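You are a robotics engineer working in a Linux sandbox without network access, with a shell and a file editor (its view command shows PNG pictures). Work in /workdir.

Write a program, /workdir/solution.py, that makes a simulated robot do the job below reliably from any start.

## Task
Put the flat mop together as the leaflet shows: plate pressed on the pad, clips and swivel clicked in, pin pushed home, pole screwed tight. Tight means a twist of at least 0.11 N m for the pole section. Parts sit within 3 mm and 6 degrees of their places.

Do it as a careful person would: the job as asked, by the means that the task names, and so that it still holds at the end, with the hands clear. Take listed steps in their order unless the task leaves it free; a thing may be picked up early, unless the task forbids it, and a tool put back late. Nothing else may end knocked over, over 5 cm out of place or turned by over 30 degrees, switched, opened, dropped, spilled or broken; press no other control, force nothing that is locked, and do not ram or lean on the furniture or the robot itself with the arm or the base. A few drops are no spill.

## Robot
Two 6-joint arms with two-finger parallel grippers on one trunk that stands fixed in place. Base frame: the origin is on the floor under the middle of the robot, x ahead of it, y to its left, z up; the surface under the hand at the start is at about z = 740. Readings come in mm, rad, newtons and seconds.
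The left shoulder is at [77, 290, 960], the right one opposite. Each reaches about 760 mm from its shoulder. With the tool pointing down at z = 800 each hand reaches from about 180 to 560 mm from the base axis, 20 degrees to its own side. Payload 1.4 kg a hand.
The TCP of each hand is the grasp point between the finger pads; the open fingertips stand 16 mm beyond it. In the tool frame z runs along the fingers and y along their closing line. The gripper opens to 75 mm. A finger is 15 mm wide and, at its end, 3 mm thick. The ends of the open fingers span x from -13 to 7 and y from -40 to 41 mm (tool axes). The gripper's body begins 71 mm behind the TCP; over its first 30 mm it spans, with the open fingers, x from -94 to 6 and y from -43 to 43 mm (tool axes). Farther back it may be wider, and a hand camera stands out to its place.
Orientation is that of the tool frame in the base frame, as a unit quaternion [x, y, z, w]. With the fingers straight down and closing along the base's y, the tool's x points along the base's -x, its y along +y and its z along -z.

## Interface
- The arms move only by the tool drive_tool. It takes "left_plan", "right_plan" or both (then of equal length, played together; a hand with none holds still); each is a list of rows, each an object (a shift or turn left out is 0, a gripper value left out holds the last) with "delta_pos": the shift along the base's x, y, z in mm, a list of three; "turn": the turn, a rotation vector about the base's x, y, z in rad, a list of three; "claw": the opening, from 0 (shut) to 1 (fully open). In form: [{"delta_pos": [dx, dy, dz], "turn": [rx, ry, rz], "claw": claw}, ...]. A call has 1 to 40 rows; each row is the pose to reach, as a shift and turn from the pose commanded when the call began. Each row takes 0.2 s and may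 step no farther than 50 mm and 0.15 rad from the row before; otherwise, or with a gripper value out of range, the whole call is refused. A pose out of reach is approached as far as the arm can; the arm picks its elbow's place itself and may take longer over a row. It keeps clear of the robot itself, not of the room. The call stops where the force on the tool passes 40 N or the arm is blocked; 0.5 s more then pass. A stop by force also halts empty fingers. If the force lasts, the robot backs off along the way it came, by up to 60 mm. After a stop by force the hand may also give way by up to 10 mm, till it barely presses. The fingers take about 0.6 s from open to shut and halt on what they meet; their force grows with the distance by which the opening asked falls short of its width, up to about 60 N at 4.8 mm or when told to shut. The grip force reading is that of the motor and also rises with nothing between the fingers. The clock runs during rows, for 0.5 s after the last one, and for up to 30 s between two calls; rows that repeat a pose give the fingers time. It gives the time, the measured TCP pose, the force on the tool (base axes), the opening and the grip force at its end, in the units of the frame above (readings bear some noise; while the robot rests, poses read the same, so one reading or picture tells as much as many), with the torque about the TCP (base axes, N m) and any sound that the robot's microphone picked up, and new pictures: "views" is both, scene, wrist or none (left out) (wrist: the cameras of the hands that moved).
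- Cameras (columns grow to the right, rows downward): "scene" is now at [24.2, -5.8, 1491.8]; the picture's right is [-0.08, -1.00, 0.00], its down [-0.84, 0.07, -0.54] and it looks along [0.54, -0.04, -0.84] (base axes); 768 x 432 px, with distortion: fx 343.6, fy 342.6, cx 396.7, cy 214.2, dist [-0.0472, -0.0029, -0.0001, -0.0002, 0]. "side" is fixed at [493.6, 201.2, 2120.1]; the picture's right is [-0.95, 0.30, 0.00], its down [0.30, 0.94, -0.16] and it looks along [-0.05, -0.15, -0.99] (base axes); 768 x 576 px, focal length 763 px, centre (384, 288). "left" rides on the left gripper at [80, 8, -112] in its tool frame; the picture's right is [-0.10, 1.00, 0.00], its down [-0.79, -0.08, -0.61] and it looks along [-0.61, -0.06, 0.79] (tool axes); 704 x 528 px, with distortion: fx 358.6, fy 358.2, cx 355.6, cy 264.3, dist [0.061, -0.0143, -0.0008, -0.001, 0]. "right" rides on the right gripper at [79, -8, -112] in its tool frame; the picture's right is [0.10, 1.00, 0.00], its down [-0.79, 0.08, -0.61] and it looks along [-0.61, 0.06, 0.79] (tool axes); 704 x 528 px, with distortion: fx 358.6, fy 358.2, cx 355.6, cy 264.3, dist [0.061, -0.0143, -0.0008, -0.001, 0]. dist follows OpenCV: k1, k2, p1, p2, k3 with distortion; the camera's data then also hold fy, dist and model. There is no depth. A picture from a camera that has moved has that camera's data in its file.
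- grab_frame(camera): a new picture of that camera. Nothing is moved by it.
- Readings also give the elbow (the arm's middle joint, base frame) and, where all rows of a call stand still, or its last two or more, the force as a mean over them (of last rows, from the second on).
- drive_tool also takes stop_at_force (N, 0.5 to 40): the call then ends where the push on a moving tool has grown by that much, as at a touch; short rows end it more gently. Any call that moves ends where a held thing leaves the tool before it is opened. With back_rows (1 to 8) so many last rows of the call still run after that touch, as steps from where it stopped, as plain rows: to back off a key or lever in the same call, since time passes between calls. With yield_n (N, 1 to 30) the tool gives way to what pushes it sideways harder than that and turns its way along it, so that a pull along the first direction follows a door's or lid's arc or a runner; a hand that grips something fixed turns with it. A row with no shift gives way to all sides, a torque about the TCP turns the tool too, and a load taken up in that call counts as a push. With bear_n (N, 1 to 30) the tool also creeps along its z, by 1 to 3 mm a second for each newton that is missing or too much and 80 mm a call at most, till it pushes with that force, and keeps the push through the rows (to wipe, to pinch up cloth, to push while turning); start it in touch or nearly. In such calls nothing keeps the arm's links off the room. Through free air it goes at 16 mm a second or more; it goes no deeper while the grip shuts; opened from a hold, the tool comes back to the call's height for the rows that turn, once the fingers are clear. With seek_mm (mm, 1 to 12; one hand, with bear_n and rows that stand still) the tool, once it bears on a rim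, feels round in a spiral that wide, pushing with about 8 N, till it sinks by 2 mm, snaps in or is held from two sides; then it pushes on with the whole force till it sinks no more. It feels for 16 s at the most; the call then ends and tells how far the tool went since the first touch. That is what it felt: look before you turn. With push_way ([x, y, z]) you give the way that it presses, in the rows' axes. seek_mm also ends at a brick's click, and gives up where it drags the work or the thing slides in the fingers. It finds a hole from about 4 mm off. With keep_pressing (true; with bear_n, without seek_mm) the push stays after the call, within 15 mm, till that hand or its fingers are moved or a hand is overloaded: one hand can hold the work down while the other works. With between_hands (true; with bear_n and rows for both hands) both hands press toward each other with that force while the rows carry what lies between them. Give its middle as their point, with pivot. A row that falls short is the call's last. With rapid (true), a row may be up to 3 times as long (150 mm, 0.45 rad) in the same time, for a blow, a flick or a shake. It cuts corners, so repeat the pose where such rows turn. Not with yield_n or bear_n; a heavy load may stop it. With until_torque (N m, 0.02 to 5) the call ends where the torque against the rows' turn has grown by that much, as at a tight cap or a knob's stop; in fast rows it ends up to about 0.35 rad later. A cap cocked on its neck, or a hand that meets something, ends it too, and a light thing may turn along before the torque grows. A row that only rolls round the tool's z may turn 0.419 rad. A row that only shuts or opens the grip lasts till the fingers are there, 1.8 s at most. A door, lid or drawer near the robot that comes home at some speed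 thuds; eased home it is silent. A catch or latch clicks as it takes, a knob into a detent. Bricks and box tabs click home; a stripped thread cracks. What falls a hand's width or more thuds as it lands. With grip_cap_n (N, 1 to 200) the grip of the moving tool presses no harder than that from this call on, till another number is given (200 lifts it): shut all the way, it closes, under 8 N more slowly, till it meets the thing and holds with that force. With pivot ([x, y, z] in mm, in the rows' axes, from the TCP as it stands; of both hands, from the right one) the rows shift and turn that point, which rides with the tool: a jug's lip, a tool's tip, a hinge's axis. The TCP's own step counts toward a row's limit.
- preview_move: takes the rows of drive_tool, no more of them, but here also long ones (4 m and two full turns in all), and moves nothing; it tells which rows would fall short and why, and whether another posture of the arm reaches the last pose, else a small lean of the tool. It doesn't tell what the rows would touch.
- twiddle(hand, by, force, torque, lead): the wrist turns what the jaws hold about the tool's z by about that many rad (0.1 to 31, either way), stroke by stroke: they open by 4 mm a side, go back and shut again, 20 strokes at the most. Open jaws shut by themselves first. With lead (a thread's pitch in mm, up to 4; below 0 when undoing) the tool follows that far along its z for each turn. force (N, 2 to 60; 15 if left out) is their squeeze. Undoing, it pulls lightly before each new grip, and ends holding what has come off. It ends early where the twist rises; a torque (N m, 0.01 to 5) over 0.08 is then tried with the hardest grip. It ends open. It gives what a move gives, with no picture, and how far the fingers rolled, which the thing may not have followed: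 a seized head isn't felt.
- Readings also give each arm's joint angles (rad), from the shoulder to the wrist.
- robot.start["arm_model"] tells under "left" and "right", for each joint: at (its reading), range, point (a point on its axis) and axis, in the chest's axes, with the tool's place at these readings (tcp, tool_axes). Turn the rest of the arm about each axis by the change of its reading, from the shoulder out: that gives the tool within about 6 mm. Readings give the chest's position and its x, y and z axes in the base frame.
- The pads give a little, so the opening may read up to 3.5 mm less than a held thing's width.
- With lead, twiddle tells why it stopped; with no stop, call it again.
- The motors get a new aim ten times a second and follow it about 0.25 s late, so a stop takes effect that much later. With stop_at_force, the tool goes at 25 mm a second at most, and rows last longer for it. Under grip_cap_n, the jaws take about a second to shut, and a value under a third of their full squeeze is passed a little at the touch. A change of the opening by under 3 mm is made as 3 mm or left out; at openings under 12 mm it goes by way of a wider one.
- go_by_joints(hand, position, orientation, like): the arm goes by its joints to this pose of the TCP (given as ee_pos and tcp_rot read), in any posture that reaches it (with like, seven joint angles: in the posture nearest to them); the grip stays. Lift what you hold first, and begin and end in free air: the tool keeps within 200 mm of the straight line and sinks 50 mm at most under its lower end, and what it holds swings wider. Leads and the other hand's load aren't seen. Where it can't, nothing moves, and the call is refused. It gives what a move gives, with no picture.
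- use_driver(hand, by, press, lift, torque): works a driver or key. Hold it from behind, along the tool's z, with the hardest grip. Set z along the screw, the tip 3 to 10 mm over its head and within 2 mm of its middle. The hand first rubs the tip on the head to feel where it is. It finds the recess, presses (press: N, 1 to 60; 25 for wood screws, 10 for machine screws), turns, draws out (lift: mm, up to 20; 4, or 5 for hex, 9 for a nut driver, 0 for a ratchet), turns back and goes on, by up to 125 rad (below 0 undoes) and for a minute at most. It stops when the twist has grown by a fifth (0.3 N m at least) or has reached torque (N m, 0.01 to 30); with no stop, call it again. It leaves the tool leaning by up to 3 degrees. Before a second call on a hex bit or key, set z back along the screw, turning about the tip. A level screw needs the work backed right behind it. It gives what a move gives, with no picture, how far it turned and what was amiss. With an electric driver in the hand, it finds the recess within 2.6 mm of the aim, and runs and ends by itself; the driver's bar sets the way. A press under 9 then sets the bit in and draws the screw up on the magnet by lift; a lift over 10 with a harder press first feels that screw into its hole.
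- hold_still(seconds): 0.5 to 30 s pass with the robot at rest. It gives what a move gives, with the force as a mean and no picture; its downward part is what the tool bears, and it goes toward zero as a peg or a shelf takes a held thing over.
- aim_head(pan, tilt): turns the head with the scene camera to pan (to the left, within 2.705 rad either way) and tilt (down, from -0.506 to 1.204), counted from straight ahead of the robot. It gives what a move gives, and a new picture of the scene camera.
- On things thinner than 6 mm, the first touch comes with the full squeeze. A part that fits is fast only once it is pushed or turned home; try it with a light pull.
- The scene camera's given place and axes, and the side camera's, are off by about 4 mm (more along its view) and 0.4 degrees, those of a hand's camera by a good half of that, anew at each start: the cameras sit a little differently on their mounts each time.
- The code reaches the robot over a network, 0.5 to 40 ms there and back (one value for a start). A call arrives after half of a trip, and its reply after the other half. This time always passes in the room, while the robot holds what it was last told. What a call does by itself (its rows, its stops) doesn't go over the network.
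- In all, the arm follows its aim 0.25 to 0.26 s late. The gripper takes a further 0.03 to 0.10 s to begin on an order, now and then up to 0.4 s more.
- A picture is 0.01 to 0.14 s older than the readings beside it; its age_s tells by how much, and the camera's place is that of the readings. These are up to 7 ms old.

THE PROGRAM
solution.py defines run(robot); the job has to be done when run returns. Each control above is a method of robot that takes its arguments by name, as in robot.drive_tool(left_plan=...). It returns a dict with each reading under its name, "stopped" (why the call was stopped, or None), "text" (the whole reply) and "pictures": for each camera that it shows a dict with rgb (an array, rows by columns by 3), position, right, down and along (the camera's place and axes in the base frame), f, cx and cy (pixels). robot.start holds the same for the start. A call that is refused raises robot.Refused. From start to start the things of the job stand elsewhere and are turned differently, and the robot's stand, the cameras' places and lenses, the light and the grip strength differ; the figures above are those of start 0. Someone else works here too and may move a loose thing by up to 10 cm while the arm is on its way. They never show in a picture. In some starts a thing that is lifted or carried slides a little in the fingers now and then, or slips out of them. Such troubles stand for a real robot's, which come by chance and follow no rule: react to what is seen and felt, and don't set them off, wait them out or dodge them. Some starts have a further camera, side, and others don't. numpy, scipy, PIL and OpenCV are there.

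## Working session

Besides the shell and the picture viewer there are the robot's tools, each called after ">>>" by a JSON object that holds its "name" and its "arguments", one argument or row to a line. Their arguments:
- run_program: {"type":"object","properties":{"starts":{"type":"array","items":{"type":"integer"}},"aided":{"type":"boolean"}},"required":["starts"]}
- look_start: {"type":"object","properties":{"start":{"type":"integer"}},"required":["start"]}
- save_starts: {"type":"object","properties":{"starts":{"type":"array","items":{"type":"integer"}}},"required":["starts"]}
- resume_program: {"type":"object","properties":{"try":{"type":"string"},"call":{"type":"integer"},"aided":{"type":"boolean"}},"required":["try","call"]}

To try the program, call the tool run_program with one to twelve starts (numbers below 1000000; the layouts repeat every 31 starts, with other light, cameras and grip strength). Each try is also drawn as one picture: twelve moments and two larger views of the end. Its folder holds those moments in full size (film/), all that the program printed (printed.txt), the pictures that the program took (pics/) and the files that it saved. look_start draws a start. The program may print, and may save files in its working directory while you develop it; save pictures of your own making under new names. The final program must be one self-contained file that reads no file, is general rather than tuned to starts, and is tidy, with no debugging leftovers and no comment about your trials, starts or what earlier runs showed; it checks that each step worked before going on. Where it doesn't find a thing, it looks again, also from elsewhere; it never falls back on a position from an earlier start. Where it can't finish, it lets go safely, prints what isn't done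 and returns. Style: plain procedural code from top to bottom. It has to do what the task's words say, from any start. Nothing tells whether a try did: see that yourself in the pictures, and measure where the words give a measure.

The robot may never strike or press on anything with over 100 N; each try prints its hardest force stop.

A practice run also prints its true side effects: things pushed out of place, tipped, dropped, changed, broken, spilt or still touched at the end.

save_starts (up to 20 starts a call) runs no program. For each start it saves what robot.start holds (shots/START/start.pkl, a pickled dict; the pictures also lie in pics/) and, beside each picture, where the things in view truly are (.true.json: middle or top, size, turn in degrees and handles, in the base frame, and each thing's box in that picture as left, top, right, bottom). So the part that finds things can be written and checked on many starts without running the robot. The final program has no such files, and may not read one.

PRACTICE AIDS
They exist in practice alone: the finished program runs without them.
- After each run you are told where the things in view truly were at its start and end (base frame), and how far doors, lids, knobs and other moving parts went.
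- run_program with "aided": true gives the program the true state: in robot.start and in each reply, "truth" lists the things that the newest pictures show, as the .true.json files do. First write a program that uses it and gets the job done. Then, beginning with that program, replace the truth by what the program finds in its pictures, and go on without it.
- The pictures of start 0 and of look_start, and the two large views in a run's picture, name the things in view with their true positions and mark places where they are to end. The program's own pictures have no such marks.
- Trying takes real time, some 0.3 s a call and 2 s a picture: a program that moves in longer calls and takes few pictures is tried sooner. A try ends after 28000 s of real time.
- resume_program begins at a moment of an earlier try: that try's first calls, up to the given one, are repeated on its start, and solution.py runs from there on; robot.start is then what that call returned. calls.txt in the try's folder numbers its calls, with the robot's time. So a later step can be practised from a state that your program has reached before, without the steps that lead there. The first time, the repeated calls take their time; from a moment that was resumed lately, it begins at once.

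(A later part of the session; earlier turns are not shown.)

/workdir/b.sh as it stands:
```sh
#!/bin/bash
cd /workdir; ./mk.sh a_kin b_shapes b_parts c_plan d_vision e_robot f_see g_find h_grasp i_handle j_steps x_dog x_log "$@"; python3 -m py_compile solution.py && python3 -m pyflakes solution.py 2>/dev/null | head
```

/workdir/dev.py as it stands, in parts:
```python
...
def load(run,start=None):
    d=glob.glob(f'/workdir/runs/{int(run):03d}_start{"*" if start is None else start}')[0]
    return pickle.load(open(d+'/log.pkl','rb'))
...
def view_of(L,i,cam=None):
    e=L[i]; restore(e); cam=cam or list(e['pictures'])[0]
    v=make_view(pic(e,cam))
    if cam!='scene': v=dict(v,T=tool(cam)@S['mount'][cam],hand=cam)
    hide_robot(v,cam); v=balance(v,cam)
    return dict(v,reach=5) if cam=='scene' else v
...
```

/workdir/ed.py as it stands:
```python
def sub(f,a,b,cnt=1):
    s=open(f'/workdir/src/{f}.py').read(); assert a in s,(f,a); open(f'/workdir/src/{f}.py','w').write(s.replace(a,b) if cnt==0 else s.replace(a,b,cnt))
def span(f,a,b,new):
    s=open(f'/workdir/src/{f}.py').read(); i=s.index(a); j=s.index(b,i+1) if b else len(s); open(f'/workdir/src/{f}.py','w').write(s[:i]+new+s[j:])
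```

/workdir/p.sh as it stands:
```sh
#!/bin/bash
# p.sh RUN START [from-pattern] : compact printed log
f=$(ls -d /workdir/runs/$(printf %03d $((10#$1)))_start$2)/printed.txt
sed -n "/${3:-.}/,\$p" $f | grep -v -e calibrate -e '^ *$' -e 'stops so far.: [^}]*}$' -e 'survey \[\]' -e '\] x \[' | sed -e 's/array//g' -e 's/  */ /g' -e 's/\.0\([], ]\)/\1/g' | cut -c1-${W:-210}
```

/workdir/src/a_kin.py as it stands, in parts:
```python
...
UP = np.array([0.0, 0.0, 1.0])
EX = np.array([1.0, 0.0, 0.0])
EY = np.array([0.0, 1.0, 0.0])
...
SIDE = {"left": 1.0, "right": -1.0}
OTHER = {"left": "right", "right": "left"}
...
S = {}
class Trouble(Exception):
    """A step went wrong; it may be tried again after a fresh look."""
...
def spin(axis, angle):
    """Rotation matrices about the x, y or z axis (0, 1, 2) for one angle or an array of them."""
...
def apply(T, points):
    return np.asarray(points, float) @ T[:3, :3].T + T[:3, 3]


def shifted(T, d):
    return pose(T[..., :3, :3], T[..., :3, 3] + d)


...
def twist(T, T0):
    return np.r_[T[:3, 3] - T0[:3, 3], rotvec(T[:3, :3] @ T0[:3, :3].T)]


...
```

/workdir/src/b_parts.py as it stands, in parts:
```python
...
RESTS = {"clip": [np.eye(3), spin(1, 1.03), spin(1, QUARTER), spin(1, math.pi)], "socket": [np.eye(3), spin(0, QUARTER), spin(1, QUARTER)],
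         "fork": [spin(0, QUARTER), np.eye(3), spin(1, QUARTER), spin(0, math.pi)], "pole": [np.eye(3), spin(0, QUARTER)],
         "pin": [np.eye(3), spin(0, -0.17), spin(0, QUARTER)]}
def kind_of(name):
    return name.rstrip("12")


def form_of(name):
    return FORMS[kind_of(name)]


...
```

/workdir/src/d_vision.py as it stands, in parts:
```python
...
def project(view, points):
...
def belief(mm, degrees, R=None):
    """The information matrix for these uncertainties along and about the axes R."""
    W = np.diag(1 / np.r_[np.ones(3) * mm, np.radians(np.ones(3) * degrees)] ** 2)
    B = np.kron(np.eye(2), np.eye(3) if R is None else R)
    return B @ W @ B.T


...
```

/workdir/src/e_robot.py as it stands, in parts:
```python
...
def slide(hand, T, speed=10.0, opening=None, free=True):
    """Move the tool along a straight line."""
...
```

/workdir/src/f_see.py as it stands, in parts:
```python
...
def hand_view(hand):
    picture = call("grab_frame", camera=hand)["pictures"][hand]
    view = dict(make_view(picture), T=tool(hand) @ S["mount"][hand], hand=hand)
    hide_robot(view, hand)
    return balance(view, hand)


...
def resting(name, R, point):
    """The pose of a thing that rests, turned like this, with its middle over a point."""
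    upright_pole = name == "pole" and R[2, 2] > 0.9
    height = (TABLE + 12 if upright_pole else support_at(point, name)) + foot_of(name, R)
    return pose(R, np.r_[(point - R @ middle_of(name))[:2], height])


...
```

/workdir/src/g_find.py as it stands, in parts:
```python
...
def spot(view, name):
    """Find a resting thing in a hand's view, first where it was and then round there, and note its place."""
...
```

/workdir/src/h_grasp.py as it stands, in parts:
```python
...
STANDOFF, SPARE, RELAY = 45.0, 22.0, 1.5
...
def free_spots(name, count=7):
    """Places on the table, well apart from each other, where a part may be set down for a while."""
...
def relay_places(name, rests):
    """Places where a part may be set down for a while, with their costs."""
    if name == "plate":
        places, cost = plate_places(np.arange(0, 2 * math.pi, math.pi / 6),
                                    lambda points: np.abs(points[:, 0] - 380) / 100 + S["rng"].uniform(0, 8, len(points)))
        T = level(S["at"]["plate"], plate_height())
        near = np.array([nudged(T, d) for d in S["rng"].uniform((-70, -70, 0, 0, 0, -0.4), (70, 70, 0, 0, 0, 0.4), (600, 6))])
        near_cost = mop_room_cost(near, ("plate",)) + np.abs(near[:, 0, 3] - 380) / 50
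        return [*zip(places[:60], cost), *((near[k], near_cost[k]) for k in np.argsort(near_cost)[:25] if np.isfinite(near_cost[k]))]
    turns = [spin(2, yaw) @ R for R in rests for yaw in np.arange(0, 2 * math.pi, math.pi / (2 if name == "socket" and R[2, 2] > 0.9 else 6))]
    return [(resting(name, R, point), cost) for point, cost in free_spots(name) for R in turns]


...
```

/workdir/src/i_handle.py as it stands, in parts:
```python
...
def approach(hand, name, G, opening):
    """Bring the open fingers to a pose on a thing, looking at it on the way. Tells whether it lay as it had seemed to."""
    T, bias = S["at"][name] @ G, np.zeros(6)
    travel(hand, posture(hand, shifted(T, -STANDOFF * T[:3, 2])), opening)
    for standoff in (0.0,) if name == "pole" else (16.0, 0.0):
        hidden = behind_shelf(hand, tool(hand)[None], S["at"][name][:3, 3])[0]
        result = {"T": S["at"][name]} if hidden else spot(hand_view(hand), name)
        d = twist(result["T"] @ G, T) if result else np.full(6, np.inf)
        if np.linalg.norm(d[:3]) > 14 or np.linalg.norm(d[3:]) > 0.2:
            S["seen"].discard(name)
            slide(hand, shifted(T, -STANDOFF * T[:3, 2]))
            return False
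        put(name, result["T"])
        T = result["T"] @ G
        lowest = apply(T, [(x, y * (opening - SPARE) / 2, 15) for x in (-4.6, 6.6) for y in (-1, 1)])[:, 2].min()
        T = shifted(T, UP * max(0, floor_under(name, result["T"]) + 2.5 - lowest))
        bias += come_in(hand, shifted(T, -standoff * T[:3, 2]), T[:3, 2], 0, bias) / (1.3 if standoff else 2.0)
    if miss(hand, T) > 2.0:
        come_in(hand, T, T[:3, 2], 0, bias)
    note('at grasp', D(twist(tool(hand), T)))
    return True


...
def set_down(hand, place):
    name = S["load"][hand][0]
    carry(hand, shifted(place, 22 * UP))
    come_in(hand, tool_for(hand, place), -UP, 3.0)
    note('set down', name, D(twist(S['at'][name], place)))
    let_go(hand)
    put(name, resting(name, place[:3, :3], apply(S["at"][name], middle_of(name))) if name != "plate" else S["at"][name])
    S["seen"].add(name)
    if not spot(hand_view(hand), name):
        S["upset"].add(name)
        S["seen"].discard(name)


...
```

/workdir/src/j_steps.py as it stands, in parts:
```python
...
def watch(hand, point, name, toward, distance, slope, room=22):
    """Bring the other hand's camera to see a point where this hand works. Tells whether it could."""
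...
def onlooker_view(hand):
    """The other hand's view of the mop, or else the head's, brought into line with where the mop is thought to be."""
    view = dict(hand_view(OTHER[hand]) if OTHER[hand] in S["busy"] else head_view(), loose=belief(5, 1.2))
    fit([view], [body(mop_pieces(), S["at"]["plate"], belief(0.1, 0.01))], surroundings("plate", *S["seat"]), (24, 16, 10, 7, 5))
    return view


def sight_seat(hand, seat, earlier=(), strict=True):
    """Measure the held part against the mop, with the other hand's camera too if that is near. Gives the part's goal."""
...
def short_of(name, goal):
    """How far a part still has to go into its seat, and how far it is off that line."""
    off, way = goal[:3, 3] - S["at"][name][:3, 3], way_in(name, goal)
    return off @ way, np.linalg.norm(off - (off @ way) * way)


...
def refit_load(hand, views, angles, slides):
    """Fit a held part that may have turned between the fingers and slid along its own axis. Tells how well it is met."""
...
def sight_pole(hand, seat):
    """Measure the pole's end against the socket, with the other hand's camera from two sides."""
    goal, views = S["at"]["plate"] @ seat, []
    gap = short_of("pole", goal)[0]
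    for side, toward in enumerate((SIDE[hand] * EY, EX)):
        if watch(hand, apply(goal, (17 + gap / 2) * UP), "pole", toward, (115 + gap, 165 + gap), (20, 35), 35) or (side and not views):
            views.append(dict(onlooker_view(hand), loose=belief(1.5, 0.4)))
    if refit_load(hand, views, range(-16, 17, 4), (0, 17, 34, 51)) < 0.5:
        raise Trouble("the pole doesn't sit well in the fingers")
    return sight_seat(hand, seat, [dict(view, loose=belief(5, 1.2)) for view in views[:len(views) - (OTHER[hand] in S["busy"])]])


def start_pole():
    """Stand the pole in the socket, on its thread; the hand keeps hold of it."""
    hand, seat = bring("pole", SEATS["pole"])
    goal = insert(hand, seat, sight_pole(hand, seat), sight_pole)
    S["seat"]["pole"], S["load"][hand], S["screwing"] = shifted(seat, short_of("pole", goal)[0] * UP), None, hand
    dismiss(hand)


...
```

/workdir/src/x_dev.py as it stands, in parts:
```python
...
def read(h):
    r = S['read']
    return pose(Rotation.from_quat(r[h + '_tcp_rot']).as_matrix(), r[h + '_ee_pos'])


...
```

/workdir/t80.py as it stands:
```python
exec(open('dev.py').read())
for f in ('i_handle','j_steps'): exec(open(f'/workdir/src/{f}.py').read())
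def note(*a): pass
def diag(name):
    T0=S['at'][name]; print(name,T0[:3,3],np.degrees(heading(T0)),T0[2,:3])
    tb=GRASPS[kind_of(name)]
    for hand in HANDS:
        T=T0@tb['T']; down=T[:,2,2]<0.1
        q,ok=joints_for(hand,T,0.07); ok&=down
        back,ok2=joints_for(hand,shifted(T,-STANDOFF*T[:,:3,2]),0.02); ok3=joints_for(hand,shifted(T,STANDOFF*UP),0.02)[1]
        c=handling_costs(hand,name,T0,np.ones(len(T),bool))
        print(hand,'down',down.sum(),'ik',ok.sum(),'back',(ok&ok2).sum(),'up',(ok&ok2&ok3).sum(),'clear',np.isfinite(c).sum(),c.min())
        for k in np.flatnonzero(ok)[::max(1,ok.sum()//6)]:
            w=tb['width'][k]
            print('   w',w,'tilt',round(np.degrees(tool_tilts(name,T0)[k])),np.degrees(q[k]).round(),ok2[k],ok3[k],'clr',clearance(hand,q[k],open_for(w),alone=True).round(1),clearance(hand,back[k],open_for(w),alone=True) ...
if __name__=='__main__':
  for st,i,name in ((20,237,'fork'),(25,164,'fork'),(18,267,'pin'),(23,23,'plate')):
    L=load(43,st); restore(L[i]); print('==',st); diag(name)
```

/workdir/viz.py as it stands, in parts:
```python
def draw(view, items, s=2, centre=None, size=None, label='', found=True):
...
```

```bash
cd /workdir && W=220 ./p.sh 43 15 | grep -v "adrift\|afresh\|stroke\|turn" | awk -F'[[ ]' '($2>=495 && $2<620)' | head -50; sed -n 75,249p src/e_robot.py
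```

```text
[497 t=887] in seat pin 2 0.88 48 [-0.28 -0.76 -0.36 -0.35 0.34 -0.17] <plate [399, 32, 761] -160 0> <pin [402, 24, 791] -161 91>
[497 t=887] STEP pole stood in the socket
[502 t=900] spot pole (0.95, 91, 9, ([-3.1 , 0.51, 0.45, -0.35, -0.36, -0.1 ]))
[502 t=900] plan pole right final 21.6 tilts [60.47 60. ] [406. 33.22 835.5 ]
[504 t=904] spot pole (0.81, 49, 9, ([ 3.88, 0.63, -0.43, 0.29, 0.68, -0.44]))
[506 t=911] at grasp [-0.65 0.73 -0.39 0.11 0.1 -0.04]
[508 t=915] route 852 15 100 2
[515 t=933] refit pole 2 0.48 51 [-1.03 -6.66 0.77 -1.94 0.15 1.04] <pin [402, 24, 791] -161 91> <section [397, 29, 1065] 16 1>
[515 t=933] TROUBLE the pole doesn't sit well in the fingers
[523 t=949] route 785 15 100 2
[531 t=967] look round {'leaflet': 0.92, 'holder': 0.88, 'pole': 0.65} {'pole'}
[531 t=967] STEP pole stood in the socket
[537 t=981] examine pole 3 (0.9, 0.84, ([0. , 1. , 0.01]), ([ 346.06, -222.13, 754.82])) <socket [399, 32, 819] 20 0> <section [338, -222, 754] 11 90>
[540 t=994] plan pole right final 21.6 tilts [29.48 60. ] [405.69 33.41 835.5 ]
[543 t=1006] spot pole (0.62, 45, 0.59, ([-242.96, 175.03, -2.29, -0.88, 0.97, -120.35]))
[546 t=1012] spot pole (0.29, 35, 9, ([ 3.19, -0.94, -0.76, 0.21, 0.68, 2.25]))
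[548 t=1016] spot pole (0.57, 59, 9, ([-2.83, 0.95, -1.1 , 0.19, 0.58, 1.39]))
[548 t=1016] plan pole right final 21.6 tilts [31.18 60. ] [405.69 33.41 835.5 ]
[550 t=1022] spot pole (0.71, 34, 9, ([ 2.9 , -0.63, 0.17, -0.06, -0.19, -0.8 ]))
[552 t=1029] at grasp [ 1.6 -1.34 4.31 -0.21 0.04 -0.03]
[554 t=1033] route 740 10 0 5
[561 t=1056] refit pole 2 0.31 34 [ -7.22 5.96 -15.03 1.81 2.2 -0.15] <pin [402, 24, 791] -161 91> <section [395, 31, 1074] 22 178>
[561 t=1056] TROUBLE the pole doesn't sit well in the fingers
[569 t=1072] route 785 15 100 3
[577 t=1094] look round {'leaflet': 0.92, 'holder': 0.9, 'pole': 0.77} {'pole'}
[577 t=1094] STEP pole stood in the socket
[583 t=1108] examine pole 3 (0.89, 0.85, ([-0. , -1. , 0.02]), ([354.6 , 232.72, 755.54])) <socket [402, 26, 819] 19 0> <section [348, 232, 754] -150 90>
[585 t=1112] plan pole left final 21.6 tilts [32.33 60. ] [405.83 32.6 835.5 ]
[587 t=1117] spot pole (0.82, 50, 9, ([ 1.51, -1.39, 0.64, 0.51, 0.3 , -0.02]))
[589 t=1124] at grasp [-0.19 2.21 0.45 -0.3 -0.1 0.13]
[591 t=1128] route 785 15 100 5
[598 t=1147] refit pole 2 0.89 97 [-4.3 4.78 3.74 1.15 0.74 0.05] <pin [405, 18, 791] 160 91> <section [399, 37, 1069] 86 1>
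[600 t=1147] seat pole 0.89 0.7 [-10.44 -5.87 103.03 -0.07 1.37 0.04] <plate [402, 26, 761] -160 0> <section [399, 37, 1069] 86 1>
[606 t=1158] refit pole 2 0.94 109 [-1.15 -1.38 -0.02 -0.77 -0.11 3.86] <pin [405, 18, 791] 160 91> <section [403, 31, 999] 86 2>
[608 t=1158] seat pole 0.92 0.69 [-1.3 -4.15 33.35 -0.47 -0.5 3.76] <plate [402, 26, 761] -160 0> <section [403, 31, 999] 86 2>
[618 t=1177] went on [ 0.38 -0.16 16.98]
    path = np.vstack([S["cmd"][hand], path])
    path = np.vstack([between(a, b, 0.02) for a, b in zip(path, path[1:])])
    T = chain(hand, path)[4]
    turn = np.arccos(np.clip((np.einsum("nij,nij->n", T[1:, :3, :3], T[:-1, :3, :3]) - 1) / 2, -1, 1))
    cost = np.maximum(np.linalg.norm(np.diff(T[:, :3, 3], axis=0), axis=1) / speed, turn / min(0.14, speed / 250))
    length = np.r_[0, np.cumsum(np.maximum(cost, np.abs(np.diff(path, axis=0)).max(1) / 0.16) + 1e-9)]
    n = math.ceil(length[-1] + 1.5)
    pace = np.minimum(1, 0.4 * np.minimum(np.arange(1, n + 1), np.arange(n, 0, -1)))
    if pace.sum() < length[-1]:
        pace = np.insert(pace, n // 2, 1.0)
    at = np.cumsum(pace) * length[-1] / pace.sum()
    return np.column_stack([np.interp(at, length, path[:, j]) for j in range(6)])


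def follow(hand, path, speed=40.0, opening=None, rest=0):
    rows = timed(hand, path, speed)
    send({hand: (np.vstack([rows] + [rows[-1]] * rest), opening)})


WEIGHTS = {"plate": 2.0, "pole": 0.8}
PARK = np.array([-1.5, -0.25, 1.5, 1.25, math.pi / 2, 0.0])
RUN_UP = 18.0


def parked(hand):
    return np.abs(S["q"][hand] - PARK).max() < 0.1


def park(hand):
    """Take an arm out to its side. If one of its moves was cut short, its command is set afresh there."""
    S["busy"].discard(hand)
    if not parked(hand):
        follow(hand, route(hand, PARK, S["opening"][hand]), 42.0)
    if hand in S["adrift"]:
        S["adrift"].discard(hand)
        note('adrift', np.degrees(S['q'][hand] - PARK))
        T = chain(hand, PARK)[4]
        call("go_by_joints", hand=hand, position=T[:3, 3].tolist(), orientation=Rotation.from_matrix(T[:3, :3]).as_quat().tolist(),
             like=np.insert(PARK, 2, 0.0).tolist())
        S["cmd"][hand], S["aim"][hand] = PARK, T
        note('afresh', np.degrees(S['q'][hand] - PARK))


def travel(hand, goal, opening=None):
    """Go to a posture by a clear way; the other arm makes room first, unless it has work there."""
    if OTHER[hand] not in S["busy"]:
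        park(OTHER[hand])
    path = route(hand, goal, max(S["opening"][hand], opening or 0))
    follow(hand, led(hand, path), 28.0 if S["load"][hand] else 42.0, opening, rest=1)
    if np.linalg.norm(tool(hand)[:3, 3] - tool_at(hand, goal)[:3, 3]) > 25:
        raise Trouble(f"the {hand} arm didn't get to its place")


def give(hand, q, force, moment=(0, 0, 0)):
    """How far the joints' command has to lead for the tool to push (N) and twist (N m) like this."""
    return jacobian(hand, q).T @ np.r_[np.asarray(force) / 1000, moment] / STIFFNESS


def sag(hand, q):
    return give(hand, q, UP * WEIGHTS.get(S["load"][hand][0], 0.0)) if S["load"][hand] else np.zeros(6)


def led(hand, path):
    """Commands that make the joints follow a path in spite of their friction and the load."""
    lift, last, rows = sag(hand, path[-1]), S["q"][hand], []
    lag = np.clip(S["cmd"][hand] - last - lift, -1.4 * FRICTION, 1.4 * FRICTION)
    for q in path:
        moving = np.abs(q - last) > 0.007
        lag, last = np.where(moving, 0.85 * np.sign(q - last) * FRICTION, lag), np.where(moving, q, last)
        rows.append(q + lift + lag)
    return np.array(rows)


def posture(hand, T):
    q, ok = joints_for(hand, T, 0.0)
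    if not ok:
        raise Trouble(f"out of the {hand} arm's reach")
    return q


def miss(hand, T):
    return np.linalg.norm(twist(T, tool(hand)) * (1, 1, 0.6, 40, 40, 40))


def slide(hand, T, speed=10.0, opening=None, free=True):
    """Move the tool along a straight line."""
    path = straight(hand, tool(hand), T, speed)
    if path is None:
        raise Trouble(f"no straight way for the {hand} arm")
    if len(path) > 2:
        path = np.insert(path, -1, 0.3 * path[-2] + 0.7 * path[-1], axis=0)
    send({hand: (led(hand, path[1:]), opening)})
    if free and miss(hand, T) > 14:
        raise Trouble(f"something is in the {hand} hand's way")


def come_in(hand, T, way, beyond=0.0, bias=0.0, start=-RUN_UP):
    """Draw back from a pose and run up to it in one even stroke, so that every joint arrives sliding.

    Gives what the joints lack at the end; that is the bias for the next stroke.
    """
    z = np.r_[start, np.arange(start, beyond - 0.5, 2.0), beyond, beyond][:, None]
    q, ok = joints_for(hand, shifted(T, z * way), 0.0)
    if not ok.all():
        raise Trouble(f"out of the {hand} arm's reach")
    slope = (posture(hand, T) - posture(hand, shifted(T, -6 * way))) / 6
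    wind_up = np.maximum(0, 1.8 * FRICTION - 12 * np.abs(slope)) * np.clip((z + 6) / 12, -1, 0)
    rows = q + sag(hand, q[-1]) + bias + np.sign(slope) * (FRICTION * np.clip((z + 15) / 3, -1, 1) + wind_up)
    send({hand: (np.vstack([timed(hand, rows[:1], 9.0), rows[1:]]), None)})
    if not beyond and miss(hand, T) > 14:
        raise Trouble(f"something is in the {hand} hand's way")
    return q[-1] - S["q"][hand]


def set_grip(hand, opening, **options):
    send({hand: (np.array([S["cmd"][hand]] * 3), opening)}, **options)


def leaning(hand, T, force, moment=(0, 0, 0)):
    """The command that asks for a pose and, on top of it, a push (N) and a twist (N m) at the tool's point."""
    q = posture(hand, T)
    lead = give(hand, q, force, moment)
    d = twist(*chain(hand, np.array([q + lead, q]))[4])
    lead /= max(1, np.linalg.norm(d[:3]) / MOST_LEAD[0], np.linalg.norm(d[3:]) / MOST_LEAD[1])
    return np.clip(q + sag(hand, q) + lead + np.clip(lead, -FRICTION, FRICTION), Q_LOW + 0.005, Q_HIGH - 0.005)


def press(*pushes, ramp=4.0):
    """Build up pushes (hand, pose, force, twist) slowly and hold them. Tells whether the arms could."""
    try:
        plans = {}
        for hand, *push in pushes:
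            goal = leaning(hand, *push)
            d = twist(*chain(hand, np.array([goal, S["cmd"][hand]]))[4])
            count = math.ceil(max(1, np.linalg.norm(d[:3]) / (2 * ramp), np.linalg.norm(d[3:]) / (0.015 * ramp)))
            plans[hand] = np.vstack([np.linspace(S["cmd"][hand], goal, count + 1)[1:], goal, goal]), None
        send(plans, True)
    except Trouble as trouble:
        note('press failed', trouble)
        return False
    return True


def clear_the_view():
    """Raise both hands above everything and swing the arms out to the sides."""
    for stage in ("up", "out"):
        plans = {}
        for hand in HANDS:
            T = tool(hand)
            if stage == "up":
                out = unit((T[:3, 3] - arm_base(hand)) * (1, 1, 0))
                goal = turned(shifted(T, UP * (1085 - T[2, 3])), np.cross(out, UP) * 0.6, T[:3, 3] * (1, 1, 0) + 1085 * UP)
                d = twist(goal, T)
                path = joints_for(hand, np.array([nudged(T, d * np.r_[[k] * 3, [k ** 1.5] * 3]) for k in np.linspace(0.1, 1, 10)]))[0]
                path = np.clip(path, Q_LOW + 0.02, Q_HIGH - 0.02)
            else:
                path = [np.r_[S["q"][hand][0], PARK[1:]], PARK]
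            plans[hand] = (timed(hand, path, 40.0), 75.0)
        send(plans)


def begin(robot):
    degree = math.radians(1)
    mean = np.r_[0, 0, 0, np.array([0, -0.3, 0, 0.35, 0.3, 0, 0, 0, 0.03, 0.02, 0.7]) * degree]
    spread = np.diag(np.r_[1, 1, 1, np.array([0.2, 0.3, 0.6, 0.5, 0.5, 2.5, 2.5, 2, 0.03, 0.06, 0.2]) * degree] ** 2)
    shared = np.diag(np.r_[10, 10, 1.5, np.zeros(11)] ** 2)
    S.clear()
    S.update(robot=robot, sounds=[], rng=np.random.default_rng(0), table=(pose(None, (450, 0, TABLE)), np.array([200.0, 450.0])),
             x=np.r_[mean, mean, 0, 0, 0], P=block_diag(np.block([[spread + shared, shared], [shared, spread + shared]]), np.eye(3)),
             **{key: {} for key in ("at", "seat", "read", "q", "opening", "force", "torque", "gain", "mount", "used", "width")},
             **{key: set() for key in ("seen", "upset", "busy", "adrift", "done")}, load=dict.fromkeys(HANDS))
    take_readings(robot.start)
    S["aim"], S["cmd"] = dict(S["read"]), dict(S["q"])
    for hand in HANDS:
        S["mount"][hand] = inv(S["read"][hand]) @ camera_pose(robot.start["pictures"][hand])
```

```bash
cd /workdir && cat > t87.py <<'EOF'
exec(open('t80.py').read().split("if __name__")[0])
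L=load(43,15)
ims=[]
for i in range(508,516):
    if L[i]['pictures']:
        v=view_of(L,i); at=L[i+1]['S']['at']
        c=project(v,apply(at['pole'],(0,0,10))[None])[0]
        print(i,list(L[i]['pictures']),c)
        ims.append(draw(v,[(form_of(n),at[n]) for n in ('pole','socket')],1,(352,264),(704,528),str(i)))
cv2.imwrite('v/a.png',np.hstack(ims[-2:]))
EOF
python3 t87.py
```

```text
511 ['left'] [342.7  280.95]
513 ['left'] [331.15 243.91]
515 ['left'] [424.58 193.18]
```

View /workdir/v/a.png

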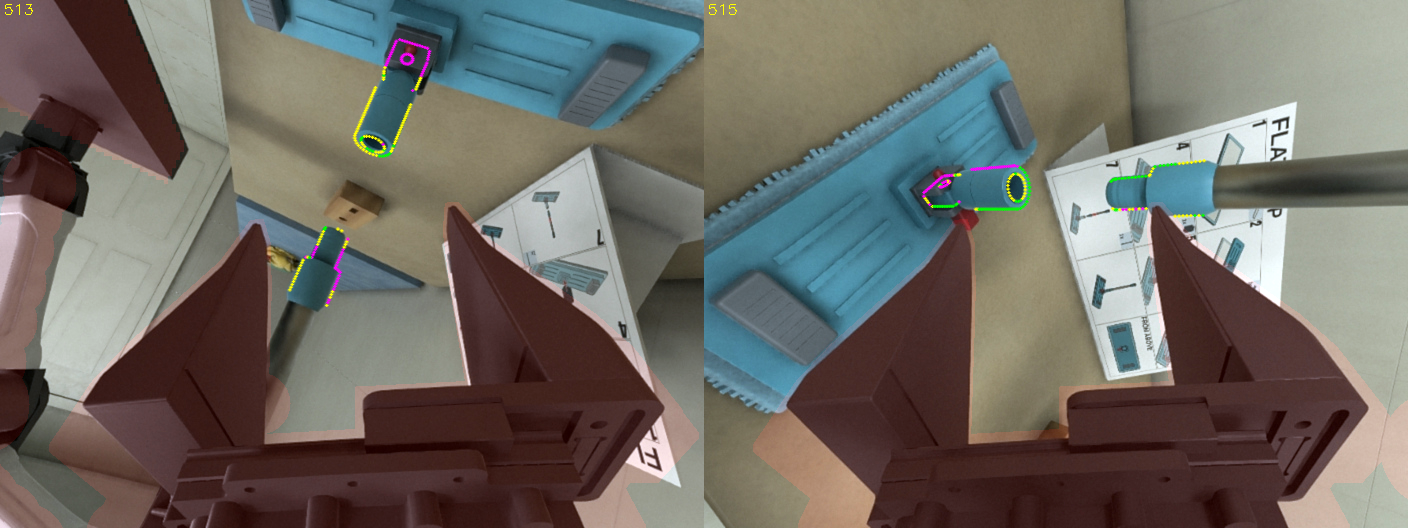

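```bash
cd /workdir && cat > e1.py <<'EOF'
from ed import *
span('j_steps', '''    goal, views = S["at"]["plate"] @ seat, []
    gap = short_of("pole", goal)[0]''', '''def start_pole():''', '''    for turn, least in ((0.0, 0.5), (0.5, 0.45), (-0.5, 0.4)):
        goal, views = S["at"]["plate"] @ seat, []
        gap = short_of("pole", goal)[0]
        for side, toward in enumerate((spin(2, turn) @ EY * SIDE[hand], spin(2, turn) @ EX)):
            if watch(hand, apply(goal, (17 + gap / 2) * UP), "pole", toward, (115 + gap, 165 + gap), (20, 35), 35) or (side and not views):
                views.append(dict(onlooker_view(hand), loose=belief(1.5, 0.4)))
        if refit_load(hand, views, range(-16, 17, 4), (0, 17, 34, 51)) > least:
            return sight_seat(hand, seat, [dict(view, loose=belief(5, 1.2)) for view in views[:len(views) - (OTHER[hand] in S["busy"])]])
    raise Trouble("the pole doesn't sit well in the fingers")


''')
sub('i_handle', '''            S["seen"].discard(name)
            slide(hand, shifted(T, -STANDOFF * T[:3, 2]))
            return False
''', '''            S["seen"].discard(name)
            if name == "pole" and name not in S["seat"] and S["at"][name][2, 2] < 0.9:
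                S["upset"].add(name)
            slide(hand, shifted(T, -STANDOFF * T[:3, 2]))
            return False
''')
sub('h_grasp', '''    return [(resting(name, R, point), cost) for point, cost in free_spots(name) for R in turns]''',
'''    return [(resting(name, R, point), cost + np.linalg.norm(point - S["at"][name][:3, 3]) / 400) for point, cost in free_spots(name) for R in turns]''')
EOF
PYTHONPATH=. python3 e1.py; grep -n "def sight_pole" -A16 src/j_steps.py; ./b.sh m1; for s in 16 17 19 21 22 24; do echo "== $s"; W=130 ./p.sh 43 $s | grep "TROUBLE\|Not done\|put together\|press failed" | head -8; done
```

```text
743:def sight_pole(hand, seat):
744-    """Measure the pole's end against the socket, with the other hand's camera from two sides."""
745-    for turn, least in ((0.0, 0.5), (0.5, 0.45), (-0.5, 0.4)):
746-        goal, views = S["at"]["plate"] @ seat, []
747-        gap = short_of("pole", goal)[0]
748-        for side, toward in enumerate((spin(2, turn) @ EY * SIDE[hand], spin(2, turn) @ EX)):
749-            if watch(hand, apply(goal, (17 + gap / 2) * UP), "pole", toward, (115 + gap, 165 + gap), (20, 35), 35) or (side and not views):
750-                views.append(dict(onlooker_view(hand), loose=belief(1.5, 0.4)))
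751-        if refit_load(hand, views, range(-16, 17, 4), (0, 17, 34, 51)) > least:
752-            return sight_seat(hand, seat, [dict(view, loose=belief(5, 1.2)) for view in views[:len(views) - (OTHER[hand] in S["busy"])]])
753-    raise Trouble("the pole doesn't sit well in the fingers")
754-
755-
756-def start_pole():
757-    """Stand the pole in the socket, on its thread; the hand keeps hold of it."""
758-    hand, seat = bring("pole", SEATS["pole"])
759-    goal = insert(hand, seat, sight_pole(hand, seat), sight_pole)
== 16
The mop is put together.
== 17
The mop is put together.
== 19
The mop is put together.
== 21
[241 t=430] TROUBLE no good grasp on the fork
The mop is put together.
== 22
[63 t=116] press failed stopped in row 13 (right hand): the arm was blocked; the commanded pose is now the measured one
[189 t=300] TROUBLE stopped in row 10 (left hand): the held thing left the tool; the commanded pose is now the measured one
The mop is put together.
== 24
The mop is put together.
```

```bash
cd /workdir && W=200 ./p.sh 43 21 | grep -v "adrift\|afresh\|stroke\|route" | awk -F'[[ ]' '($2>=172 && $2<262)' | head -50; W=200 ./p.sh 43 22 | awk -F'[[ ]' '($2>=56 && $2<72)' | head -12
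```

```text
[172 t=312] load plate 0.85 130 [ 0.11 0.05 -0.1 0.08 -0.03 -0.05]
[172 t=312] bench [405. -25. 749.] 20.05352282957881 1.5862179279262962
[174 t=313] load plate 0.85 130 [ 0.02 0.03 0.01 0.03 0.04 -0.03]
[175 t=317] set down plate [ 0.4 0.57 0.23 0.07 -0.07 -0.06]
[183 t=332] spot fork (0.85, 94, 0.84, ([13.13, -2.55, 5.26, -0.08, 0.11, 0.23]))
[183 t=332] plan fork left relay 34 tilts [50.04 40. ] [350. 220. 740.]
[185 t=337] spot fork (0.04, 4, 9, ([-1.19, 0.69, -1.21, -0. , 0. , 0.55]))
[188 t=341] spot fork (0.88, 110, 0.77, ([-14.04, 3.57, -5.01, 0.47, -0.64, -0.03]))
[188 t=341] plan fork left relay 34 tilts [44.85 45. ] [350. 240. 740.]
[190 t=345] spot fork (0.76, 102, 9, ([-0.99, 2.79, -0.3 , -0.26, 0.46, 0.5 ]))
[192 t=348] spot fork (0.76, 95, 9, ([-1.01, -1.99, -1.35, 0.02, 0.33, -0.04]))
[193 t=352] at grasp [-1.35 -0.77 0.46 0.06 0.14 0.08]
[196 t=355] load fork 0.6 34 [-2.44 -0.19 -1.53 0.08 -2.62 0.36]
[198 t=360] load fork 0.66 38 [ 0.14 0.05 0.99 -0.19 0.72 0.09]
[199 t=364] set down fork [ 0.15 -0.74 6.55 0.48 0.45 -0.23]
[202 t=367] spot fork (0.51, 66, 0.64, ([ -1.2 , 26.03, -8. , -24. , -3.89, 2.14]))
[202 t=367] plan fork left final 26 tilts [25.59 5. ] [406.04 -25.42 752.5 ]
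[204 t=372] spot fork (0.41, 51, 0.7, ([-16.18, 28.76, 25.92, -10.23, 5.5 , 82.92]))
[207 t=375] spot fork (0.48, 61, 0.68, ([ 13.73, 2.9 , -21.99, 4.42, -1.26, 97.86]))
[207 t=375] plan fork left final 26 tilts [32.45 5. ] [406.04 -25.42 752.5 ]
[209 t=379] spot fork (0.55, 67, 0.49, ([-15.58, -35.55, 28.2 , 8.62, 11.99, -84.45]))
[212 t=382] spot fork (0.44, 57, 0.68, ([ 13.36, -2.93, -11.15, 7.19, -9.29, -95.38]))
[212 t=382] plan fork left final 26 tilts [34.9 5. ] [406.04 -25.42 752.5 ]
[214 t=386] spot fork (0.36, 47, 0.46, ([-15.6 , 42.75, 8.04, -12.1 , 6.2 , 94.3 ]))
[217 t=389] spot fork (0.51, 67, 0.66, ([ 0.88, 4.92, 9.96, -14.95, -4.98, -6.59]))
[217 t=389] plan fork left final 26 tilts [53.03 0. ] [406.04 -25.42 752.5 ]
[219 t=392] spot fork (0.4, 47, 0.32, ([-26.7 , 39.63, -4.49, -4.29, 12.19, 24.92]))
[222 t=396] spot fork (0.64, 72, 0.46, ([ 1.72, -8.71, -13.94, -27.32, 20.87, -6.22]))
[222 t=396] plan fork left relay 34 tilts [41.19 35. ] [ 350. -220. 740.]
[224 t=403] spot fork (0.8, 107, 0.71, ([ -0.23, 0.73, 3.91, -13.69, 1.88, 1.7 ]))
[227 t=406] spot fork (0.76, 95, 0.73, ([ 1.08, 0.16, 1.19, 0.05, -2.48, 0.17]))
[227 t=406] plan fork left relay 34 tilts [39.94 50. ] [350. 460. 740.]
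[229 t=410] spot fork (0.8, 93, 9, ([-1.18, -1.84, -0.73, 0.03, 0.11, -0.64]))
[231 t=413] spot fork (0.88, 80, 9, ([ 0.14, 0.29, 0.34, 0.33, -0.03, 0.21]))
[232 t=416] at grasp [-1.55 0.14 0.02 0.22 0.14 0.03]
[235 t=419] load fork 0.89 46 [-0.19 0.09 0.25 0.3 -1.41 0.08]
[237 t=423] load fork 0.76 39 [-0.09 -0.09 0.19 -0.16 0.48 0.06]
[238 t=427] set down fork [-1.64 1.19 -0.01 0.44 0.27 -0.18]
[241 t=430] spot fork (0.74, 97, 9, ([ 1.23, -2.4 , 0.99, -0.42, 0.4 , 0.99]))
[241 t=430] TROUBLE no good grasp on the fork
[247 t=438] look round {'leaflet': 0.93, 'holder': 0.62, 'pole': 0.64, 'socket': 0.71, 'pin': 0.81, 'fork': 0.63} set()
[247 t=438] STEP fork clicked in
[252 t=452] spot fork (0.59, 62, 0.34, ([ 5.4 , -2.99, -1.89, -4.31, -5.94, 0.24]))
[252 t=452] plan fork left final 26 tilts [11.55 5. ] [406.1 -25.49 752.5 ]
[254 t=454] spot fork (0.58, 78, 0.48, ([-4.18, 3.96, 0.31, 5.26, 5.43, -1.01]))
[256 t=458] spot fork (0.76, 95, 9, ([-1.37, 0.61, 1.33, -0.22, -0.19, -0.3 ]))
[257 t=462] at grasp [-0.85 -1. -1.25 0.17 0.15 -0.02]
[260 t=464] load fork 0.81 63 [-0.74 0.11 0.57 -0.2 -1.37 0.24]
[56 t=106] landing 4.5 (0.99, ([ 1.43, -0.49, -0.12, -0.01, -0. , -0.02]), ([ 1.76, 0. , 5.27, -0.17, 0.02, -0.07])) <pad [586, -11, 744] -91 0> <plate [587, -11, 766] -91 0>
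[58 t=110] stroke 0 [0.01 0.13 5.36]
[59 t=110] landing 4.5 (0.89, ([-0.09, 0.19, -0.43, -0.07, 0.03, 0.03]), ([-0.08, 0.32, 4.93, -0.2 , 0.05, -0.06])) <pad [586, -11, 744] -91 0> <plate [585, -11, 766] -91 0>
[61 t=112] went on 4.930201275360673 [ 0.33 0.5 -0.56]
[63 t=116] REPLY drive_tool stopped in row 13 (right hand): the arm was blocked; the commanded pose is now the measured one {}
[63 t=116] press failed stopped in row 13 (right hand): the arm was blocked; the commanded pose is now the measured one
[70 t=123] load plate 0.8 206 [ 0.54 0.76 -1.5 -0.03 0.19 0.15]
```

```bash
cd /workdir && cat > e1.py <<'EOF'
from ed import *
sub('i_handle', '''            if name == "pole" and name not in S["seat"] and S["at"][name][2, 2] < 0.9:
''', '''            if kind_of(name) in RESTS and name not in S["seat"]:
''')
sub('i_handle', '''    if not spot(hand_view(hand), name):
        S["upset"].add(name)
''', '''    T, result = S["at"][name], spot(hand_view(hand), name)
    if not result or (name != "plate" and np.linalg.norm(twist(result["T"], T) * (1, 1, 1, 60, 60, 20)) > 14):
        S["upset"].add(name)
''')
EOF
PYTHONPATH=. python3 e1.py; ./b.sh m1; grep -n "def set_down" -A16 src/i_handle.py
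```

```text
139:def set_down(hand, place):
140-    name = S["load"][hand][0]
141-    carry(hand, shifted(place, 22 * UP))
142-    come_in(hand, tool_for(hand, place), -UP, 3.0)
143-    note('set down', name, D(twist(S['at'][name], place)))
144-    let_go(hand)
145-    put(name, resting(name, place[:3, :3], apply(S["at"][name], middle_of(name))) if name != "plate" else S["at"][name])
146-    S["seen"].add(name)
147-    T, result = S["at"][name], spot(hand_view(hand), name)
148-    if not result or (name != "plate" and np.linalg.norm(twist(result["T"], T) * (1, 1, 1, 60, 60, 20)) > 14):
149-        S["upset"].add(name)
150-        S["seen"].discard(name)
151-
152-
153-def fetch(name, goals, depth=STANDOFF):
154-    """Take a part so that it can go to one of its goals, setting it down to take it anew if need be."""
155-    for _ in range(8):
```

>>> {"name": "run_program", "arguments": {
  "starts": [14,18,20,23,25,26,27,28,29,30,31,34],
  "aided": true
}}

```text
start 14: the program ran to its end; ended at 1355 s after 819 calls; force stops 0; side effects: none; picture: runs/044_start14/film.png
truly, at the start (base frame, mm): mop pad middle [419.0, -19.0, 744.0], turned -98.0 degrees; mop plate middle [266.0, -88.0, 752.0], turned -88.0 degrees; pole socket middle [303.0, -349.0, 782.0], turned 145.0 degrees; hinge pin middle [541.0, -473.0, 748.0], turned 7.0 degrees; end clip middle [184.0, -76.0, 751.0], turned 3.0 degrees; end clip middle [339.0, 324.0, 751.0], turned 165.0 degrees; swivel fork middle [256.0, 138.0, 753.0], turned 60.0 degrees; pole section middle [389.0, -356.0, 885.0], turned -110.0 degrees; mop parts holder middle [403.0, -318.0, 758.0], turned -110.0 degrees; mop leaflet middle [662.0, -23.0, 873.0], turned -79.0 degrees
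truly, at the end (base frame, mm): mop pad middle [362.0, -20.0, 744.0], turned -162.0 degrees; mop plate middle [362.0, -21.0, 761.0], turned -162.0 degrees; pole socket middle [362.0, -21.0, 819.0], turned 17.0 degrees; hinge pin middle [365.0, -30.0, 791.0], turned 17.0 degrees; end clip middle [234.0, -62.0, 764.0], turned 18.0 degrees; end clip middle [491.0, 20.0, 764.0], turned 18.0 degrees; swivel fork middle [362.0, -21.0, 778.0], turned -162.0 degrees; pole section middle [363.0, -22.0, 968.0], turned 31.0 degrees
                                                                                                                                                                                                                                                                                                                                                                                                                                                                                                                                                                                                                                                                                                                                                                                                                                                                                                                                                                                                                                                                                                                                                                                                                                                                                                                                                                                                                                                                                                                                                                                                                                                                                                                                                                                                                                                                                                                                             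                                                                                                                                                                                                                                                                                                                                                                                                                                                                                                                                                                                                        
real time 1677 cpu 106 calls 820 pictures 196

start 18: the program ran to its end; ended at 1425 s after 966 calls; force stops 0; side effects: none; picture: runs/044_start18/film.png
truly, at the start (base frame, mm): mop pad middle [447.0, -55.0, 744.0], turned -91.0 degrees; mop plate middle [259.0, 154.0, 752.0], turned 81.0 degrees; pole socket middle [233.0, -343.0, 782.0], turned 51.0 degrees; hinge pin middle [199.0, -183.0, 748.0], turned -161.0 degrees; end clip middle [389.0, 372.0, 751.0], turned -46.0 degrees; end clip middle [556.0, 155.0, 751.0], turned -11.0 degrees; swivel fork middle [394.0, 174.0, 753.0], turned 82.0 degrees; pole section middle [498.0, -380.0, 885.0], turned -118.0 degrees; mop parts holder middle [517.0, -345.0, 758.0], turned -118.0 degrees
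truly, at the end (base frame, mm): mop pad middle [389.0, 10.0, 744.0], turned -159.0 degrees; mop plate middle [389.0, 9.0, 761.0], turned 21.0 degrees; pole socket middle [388.0, 9.0, 819.0], turned 19.0 degrees; hinge pin middle [391.0, 1.0, 791.0], turned 20.0 degrees; end clip middle [262.0, -38.0, 764.0], turned -160.0 degrees; end clip middle [515.0, 57.0, 764.0], turned 21.0 degrees; swivel fork middle [389.0, 9.0, 778.0], turned -159.0 degrees; pole section middle [388.0, 9.0, 968.0], turned -8.0 degrees
                                                                                                                                                                                                                                                                                                                                                                                                                                                                                                                                                                                                                                                                                                                                                                                                                                                                                                                                                                                                                                                                                                                                                                                                                                                                                                                                                                                                                                                                                                                                                                                                                                                                                                                                                                                                                                                                                                                                                        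                                                                                                                                                                                                                                                                                                                                                                                                                                                                                                                                                                                              
real time 1800 cpu 85 calls 967 pictures 226

start 20: the program ran to its end; ended at 1122 s after 734 calls; force stops 0; side effects: none; picture: runs/044_start20/film.png
truly, at the start (base frame, mm): mop pad middle [489.0, -146.0, 744.0], turned -84.0 degrees; mop plate middle [340.0, -106.0, 752.0], turned -91.0 degrees; pole socket middle [443.0, -493.0, 782.0], turned 28.0 degrees; hinge pin middle [409.0, -426.0, 748.0], turned -151.0 degrees; end clip middle [523.0, 94.0, 751.0], turned 154.0 degrees; end clip middle [698.0, 159.0, 751.0], turned 89.0 degrees; swivel fork middle [593.0, 102.0, 753.0], turned -17.0 degrees; pole section middle [603.0, -469.0, 885.0], turned -76.0 degrees
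truly, at the end (base frame, mm): mop pad middle [435.0, -68.0, 744.0], turned -163.0 degrees; mop plate middle [435.0, -69.0, 761.0], turned -163.0 degrees; pole socket middle [435.0, -69.0, 819.0], turned -165.0 degrees; hinge pin middle [438.0, -78.0, 791.0], turned 16.0 degrees; end clip middle [564.0, -29.0, 764.0], turned -163.0 degrees; end clip middle [306.0, -108.0, 764.0], turned 16.0 degrees; swivel fork middle [435.0, -69.0, 778.0], turned -163.0 degrees; pole section middle [435.0, -69.0, 968.0], turned 26.0 degrees
                                                                                                                                                                                                                                                                                                                                                                                                                                                                                                                                                                                                                                                                                                                                                                                                                                                                                                                                                                                                                                                                                                                                                                                                                                                                                                                                                                                                                                                                                                                                                                                                                                                                                                                                                                                                                                                                                                                                       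                                                                                                                                                                                                                                                                                                                                                                                                                                                                                                                                                                                                               
real time 1474 cpu 63 calls 735 pictures 168

start 23: the program ran to its end; ended at 1042 s after 600 calls; force stops 0; side effects: none; picture: runs/044_start23/film.png
truly, at the start (base frame, mm): mop pad middle [415.0, 20.0, 744.0], turned -90.0 degrees; mop plate middle [219.0, 121.0, 752.0], turned -86.0 degrees; pole socket middle [512.0, -67.0, 782.0], turned -19.0 degrees; hinge pin middle [254.0, -94.0, 748.0], turned 39.0 degrees; end clip middle [300.0, 336.0, 751.0], turned 55.0 degrees; end clip middle [352.0, 238.0, 751.0], turned 121.0 degrees; swivel fork middle [393.0, 343.0, 753.0], turned 27.0 degrees; pole section middle [412.0, -296.0, 885.0], turned -63.0 degrees; mop parts holder middle [394.0, -260.0, 758.0], turned -63.0 degrees
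truly, at the end (base frame, mm): mop pad middle [371.0, -473.0, 768.0], turned 177.0 degrees; mop plate middle [371.0, -473.0, 785.0], turned 177.0 degrees; pole socket middle [364.0, -473.0, 843.0], turned -3.0 degrees; hinge pin middle [362.0, -499.0, 812.0], turned -13.0 degrees; end clip middle [504.0, -479.0, 806.0], turned -3.0 degrees; end clip middle [237.0, -466.0, 769.0], turned -3.0 degrees; swivel fork middle [369.0, -473.0, 801.0], turned -3.0 degrees; pole section middle [482.0, -560.0, 885.0], turned -83.0 degrees
                                                                                                                                                                                                                                                                                                                                                                                                                                                                                                                                                                                                                                                                                                                                                                                                                                                                                                                                                                                                                                                                                                                                                                                                                                                                                                                                                                                                                                                                                                                                                                                                                                                                                                                                                                                                                                                                                                                                      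                                                                                                                                                                                                                                                                                                                                                                                                                                                                                                                                                                                                               
real time 1328 cpu 114 calls 601 pictures 191

start 25: the program ran to its end; ended at 1123 s after 728 calls; force stops 0; side effects: none; picture: runs/044_start25/film.png
truly, at the start (base frame, mm): mop pad middle [534.0, 64.0, 744.0], turned -85.0 degrees; mop plate middle [359.0, 179.0, 752.0], turned -87.0 degrees; pole socket middle [462.0, -283.0, 782.0], turned -159.0 degrees; hinge pin middle [461.0, -210.0, 748.0], turned 117.0 degrees; end clip middle [555.0, 290.0, 751.0], turned -91.0 degrees; end clip middle [462.0, 348.0, 751.0], turned 35.0 degrees; swivel fork middle [677.0, 419.0, 753.0], turned 175.0 degrees; pole section middle [569.0, -315.0, 885.0], turned -78.0 degrees; mop parts holder middle [561.0, -276.0, 758.0], turned -78.0 degrees
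truly, at the end (base frame, mm): mop pad middle [422.0, 13.0, 744.0], turned -162.0 degrees; mop plate middle [421.0, 14.0, 761.0], turned -162.0 degrees; pole socket middle [421.0, 14.0, 819.0], turned 15.0 degrees; hinge pin middle [424.0, 5.0, 791.0], turned 17.0 degrees; end clip middle [550.0, 55.0, 764.0], turned -162.0 degrees; end clip middle [293.0, -27.0, 764.0], turned 17.0 degrees; swivel fork middle [421.0, 14.0, 778.0], turned 18.0 degrees; pole section middle [421.0, 14.0, 968.0], turned 6.0 degrees
                                                                                                                                                                                                                                                                                                                                                                                                                                                                                                                                                                                                                                                                                                                                                                                                                                                                                                                                                                                                                                                                                                                                                                                                                                                                                                                                                                                                                                                                                                                                                                                                                                                                                                                                                                                                                                                                                                                                                     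                                                                                                                                                                                                                                                                                                                                                                                                                                                                                                                                                                                                 
real time 1434 cpu 76 calls 729 pictures 169

start 26: the program ran to its end; ended at 1357 s after 817 calls; force stops 0; side effects: none; picture: runs/044_start26/film.png
truly, at the start (base frame, mm): mop pad middle [415.0, -30.0, 744.0], turned -90.0 degrees; mop plate middle [263.0, -109.0, 752.0], turned -84.0 degrees; pole socket middle [372.0, -81.0, 791.0], turned 98.0 degrees; hinge pin middle [292.0, -342.0, 748.0], turned 58.0 degrees; end clip middle [252.0, 204.0, 751.0], turned -97.0 degrees; end clip middle [340.0, 308.0, 751.0], turned 50.0 degrees; swivel fork middle [566.0, -69.0, 753.0], turned 82.0 degrees; pole section middle [464.0, -388.0, 885.0], turned -99.0 degrees; mop parts holder middle [471.0, -349.0, 758.0], turned -99.0 degrees; mop leaflet middle [716.0, -109.0, 873.0], turned -93.0 degrees
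truly, at the end (base frame, mm): mop pad middle [374.0, 15.0, 744.0], turned -160.0 degrees; mop plate middle [374.0, 14.0, 761.0], turned -160.0 degrees; pole socket middle [375.0, 14.0, 819.0], turned -162.0 degrees; hinge pin middle [377.0, 5.0, 791.0], turned 20.0 degrees; end clip middle [247.0, -32.0, 764.0], turned -160.0 degrees; end clip middle [501.0, 60.0, 764.0], turned 20.0 degrees; swivel fork middle [374.0, 14.0, 778.0], turned -160.0 degrees; pole section middle [375.0, 13.0, 968.0], turned -12.0 degrees
                                                                                                                                                                                                                                                                                                                                                                                                                                                                                                                                                                                                                                                                                                                                                                                                                                                                                                                                                                                                                                                                                                                                                                                                                                                                                                                                                                                                                                                                                                                                                                                                                                                                                                                                                                                                                                                                                                                                               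                                                                                                                                                                                                                                                                                                                                                                                                                                                                                                                                                                                                       
real time 1704 cpu 70 calls 818 pictures 194

start 27: the program ran to its end; ended at 1126 s after 735 calls; force stops 0; side effects: none; picture: runs/044_start27/film.png
truly, at the start (base frame, mm): mop pad middle [552.0, -5.0, 744.0], turned -86.0 degrees; mop plate middle [334.0, 150.0, 752.0], turned 87.0 degrees; pole socket middle [353.0, -254.0, 782.0], turned 36.0 degrees; hinge pin middle [462.0, -218.0, 748.0], turned -82.0 degrees; end clip middle [333.0, 390.0, 751.0], turned 14.0 degrees; end clip middle [415.0, 393.0, 751.0], turned -22.0 degrees; swivel fork middle [501.0, 370.0, 753.0], turned 164.0 degrees; pole section middle [620.0, -350.0, 885.0], turned -70.0 degrees
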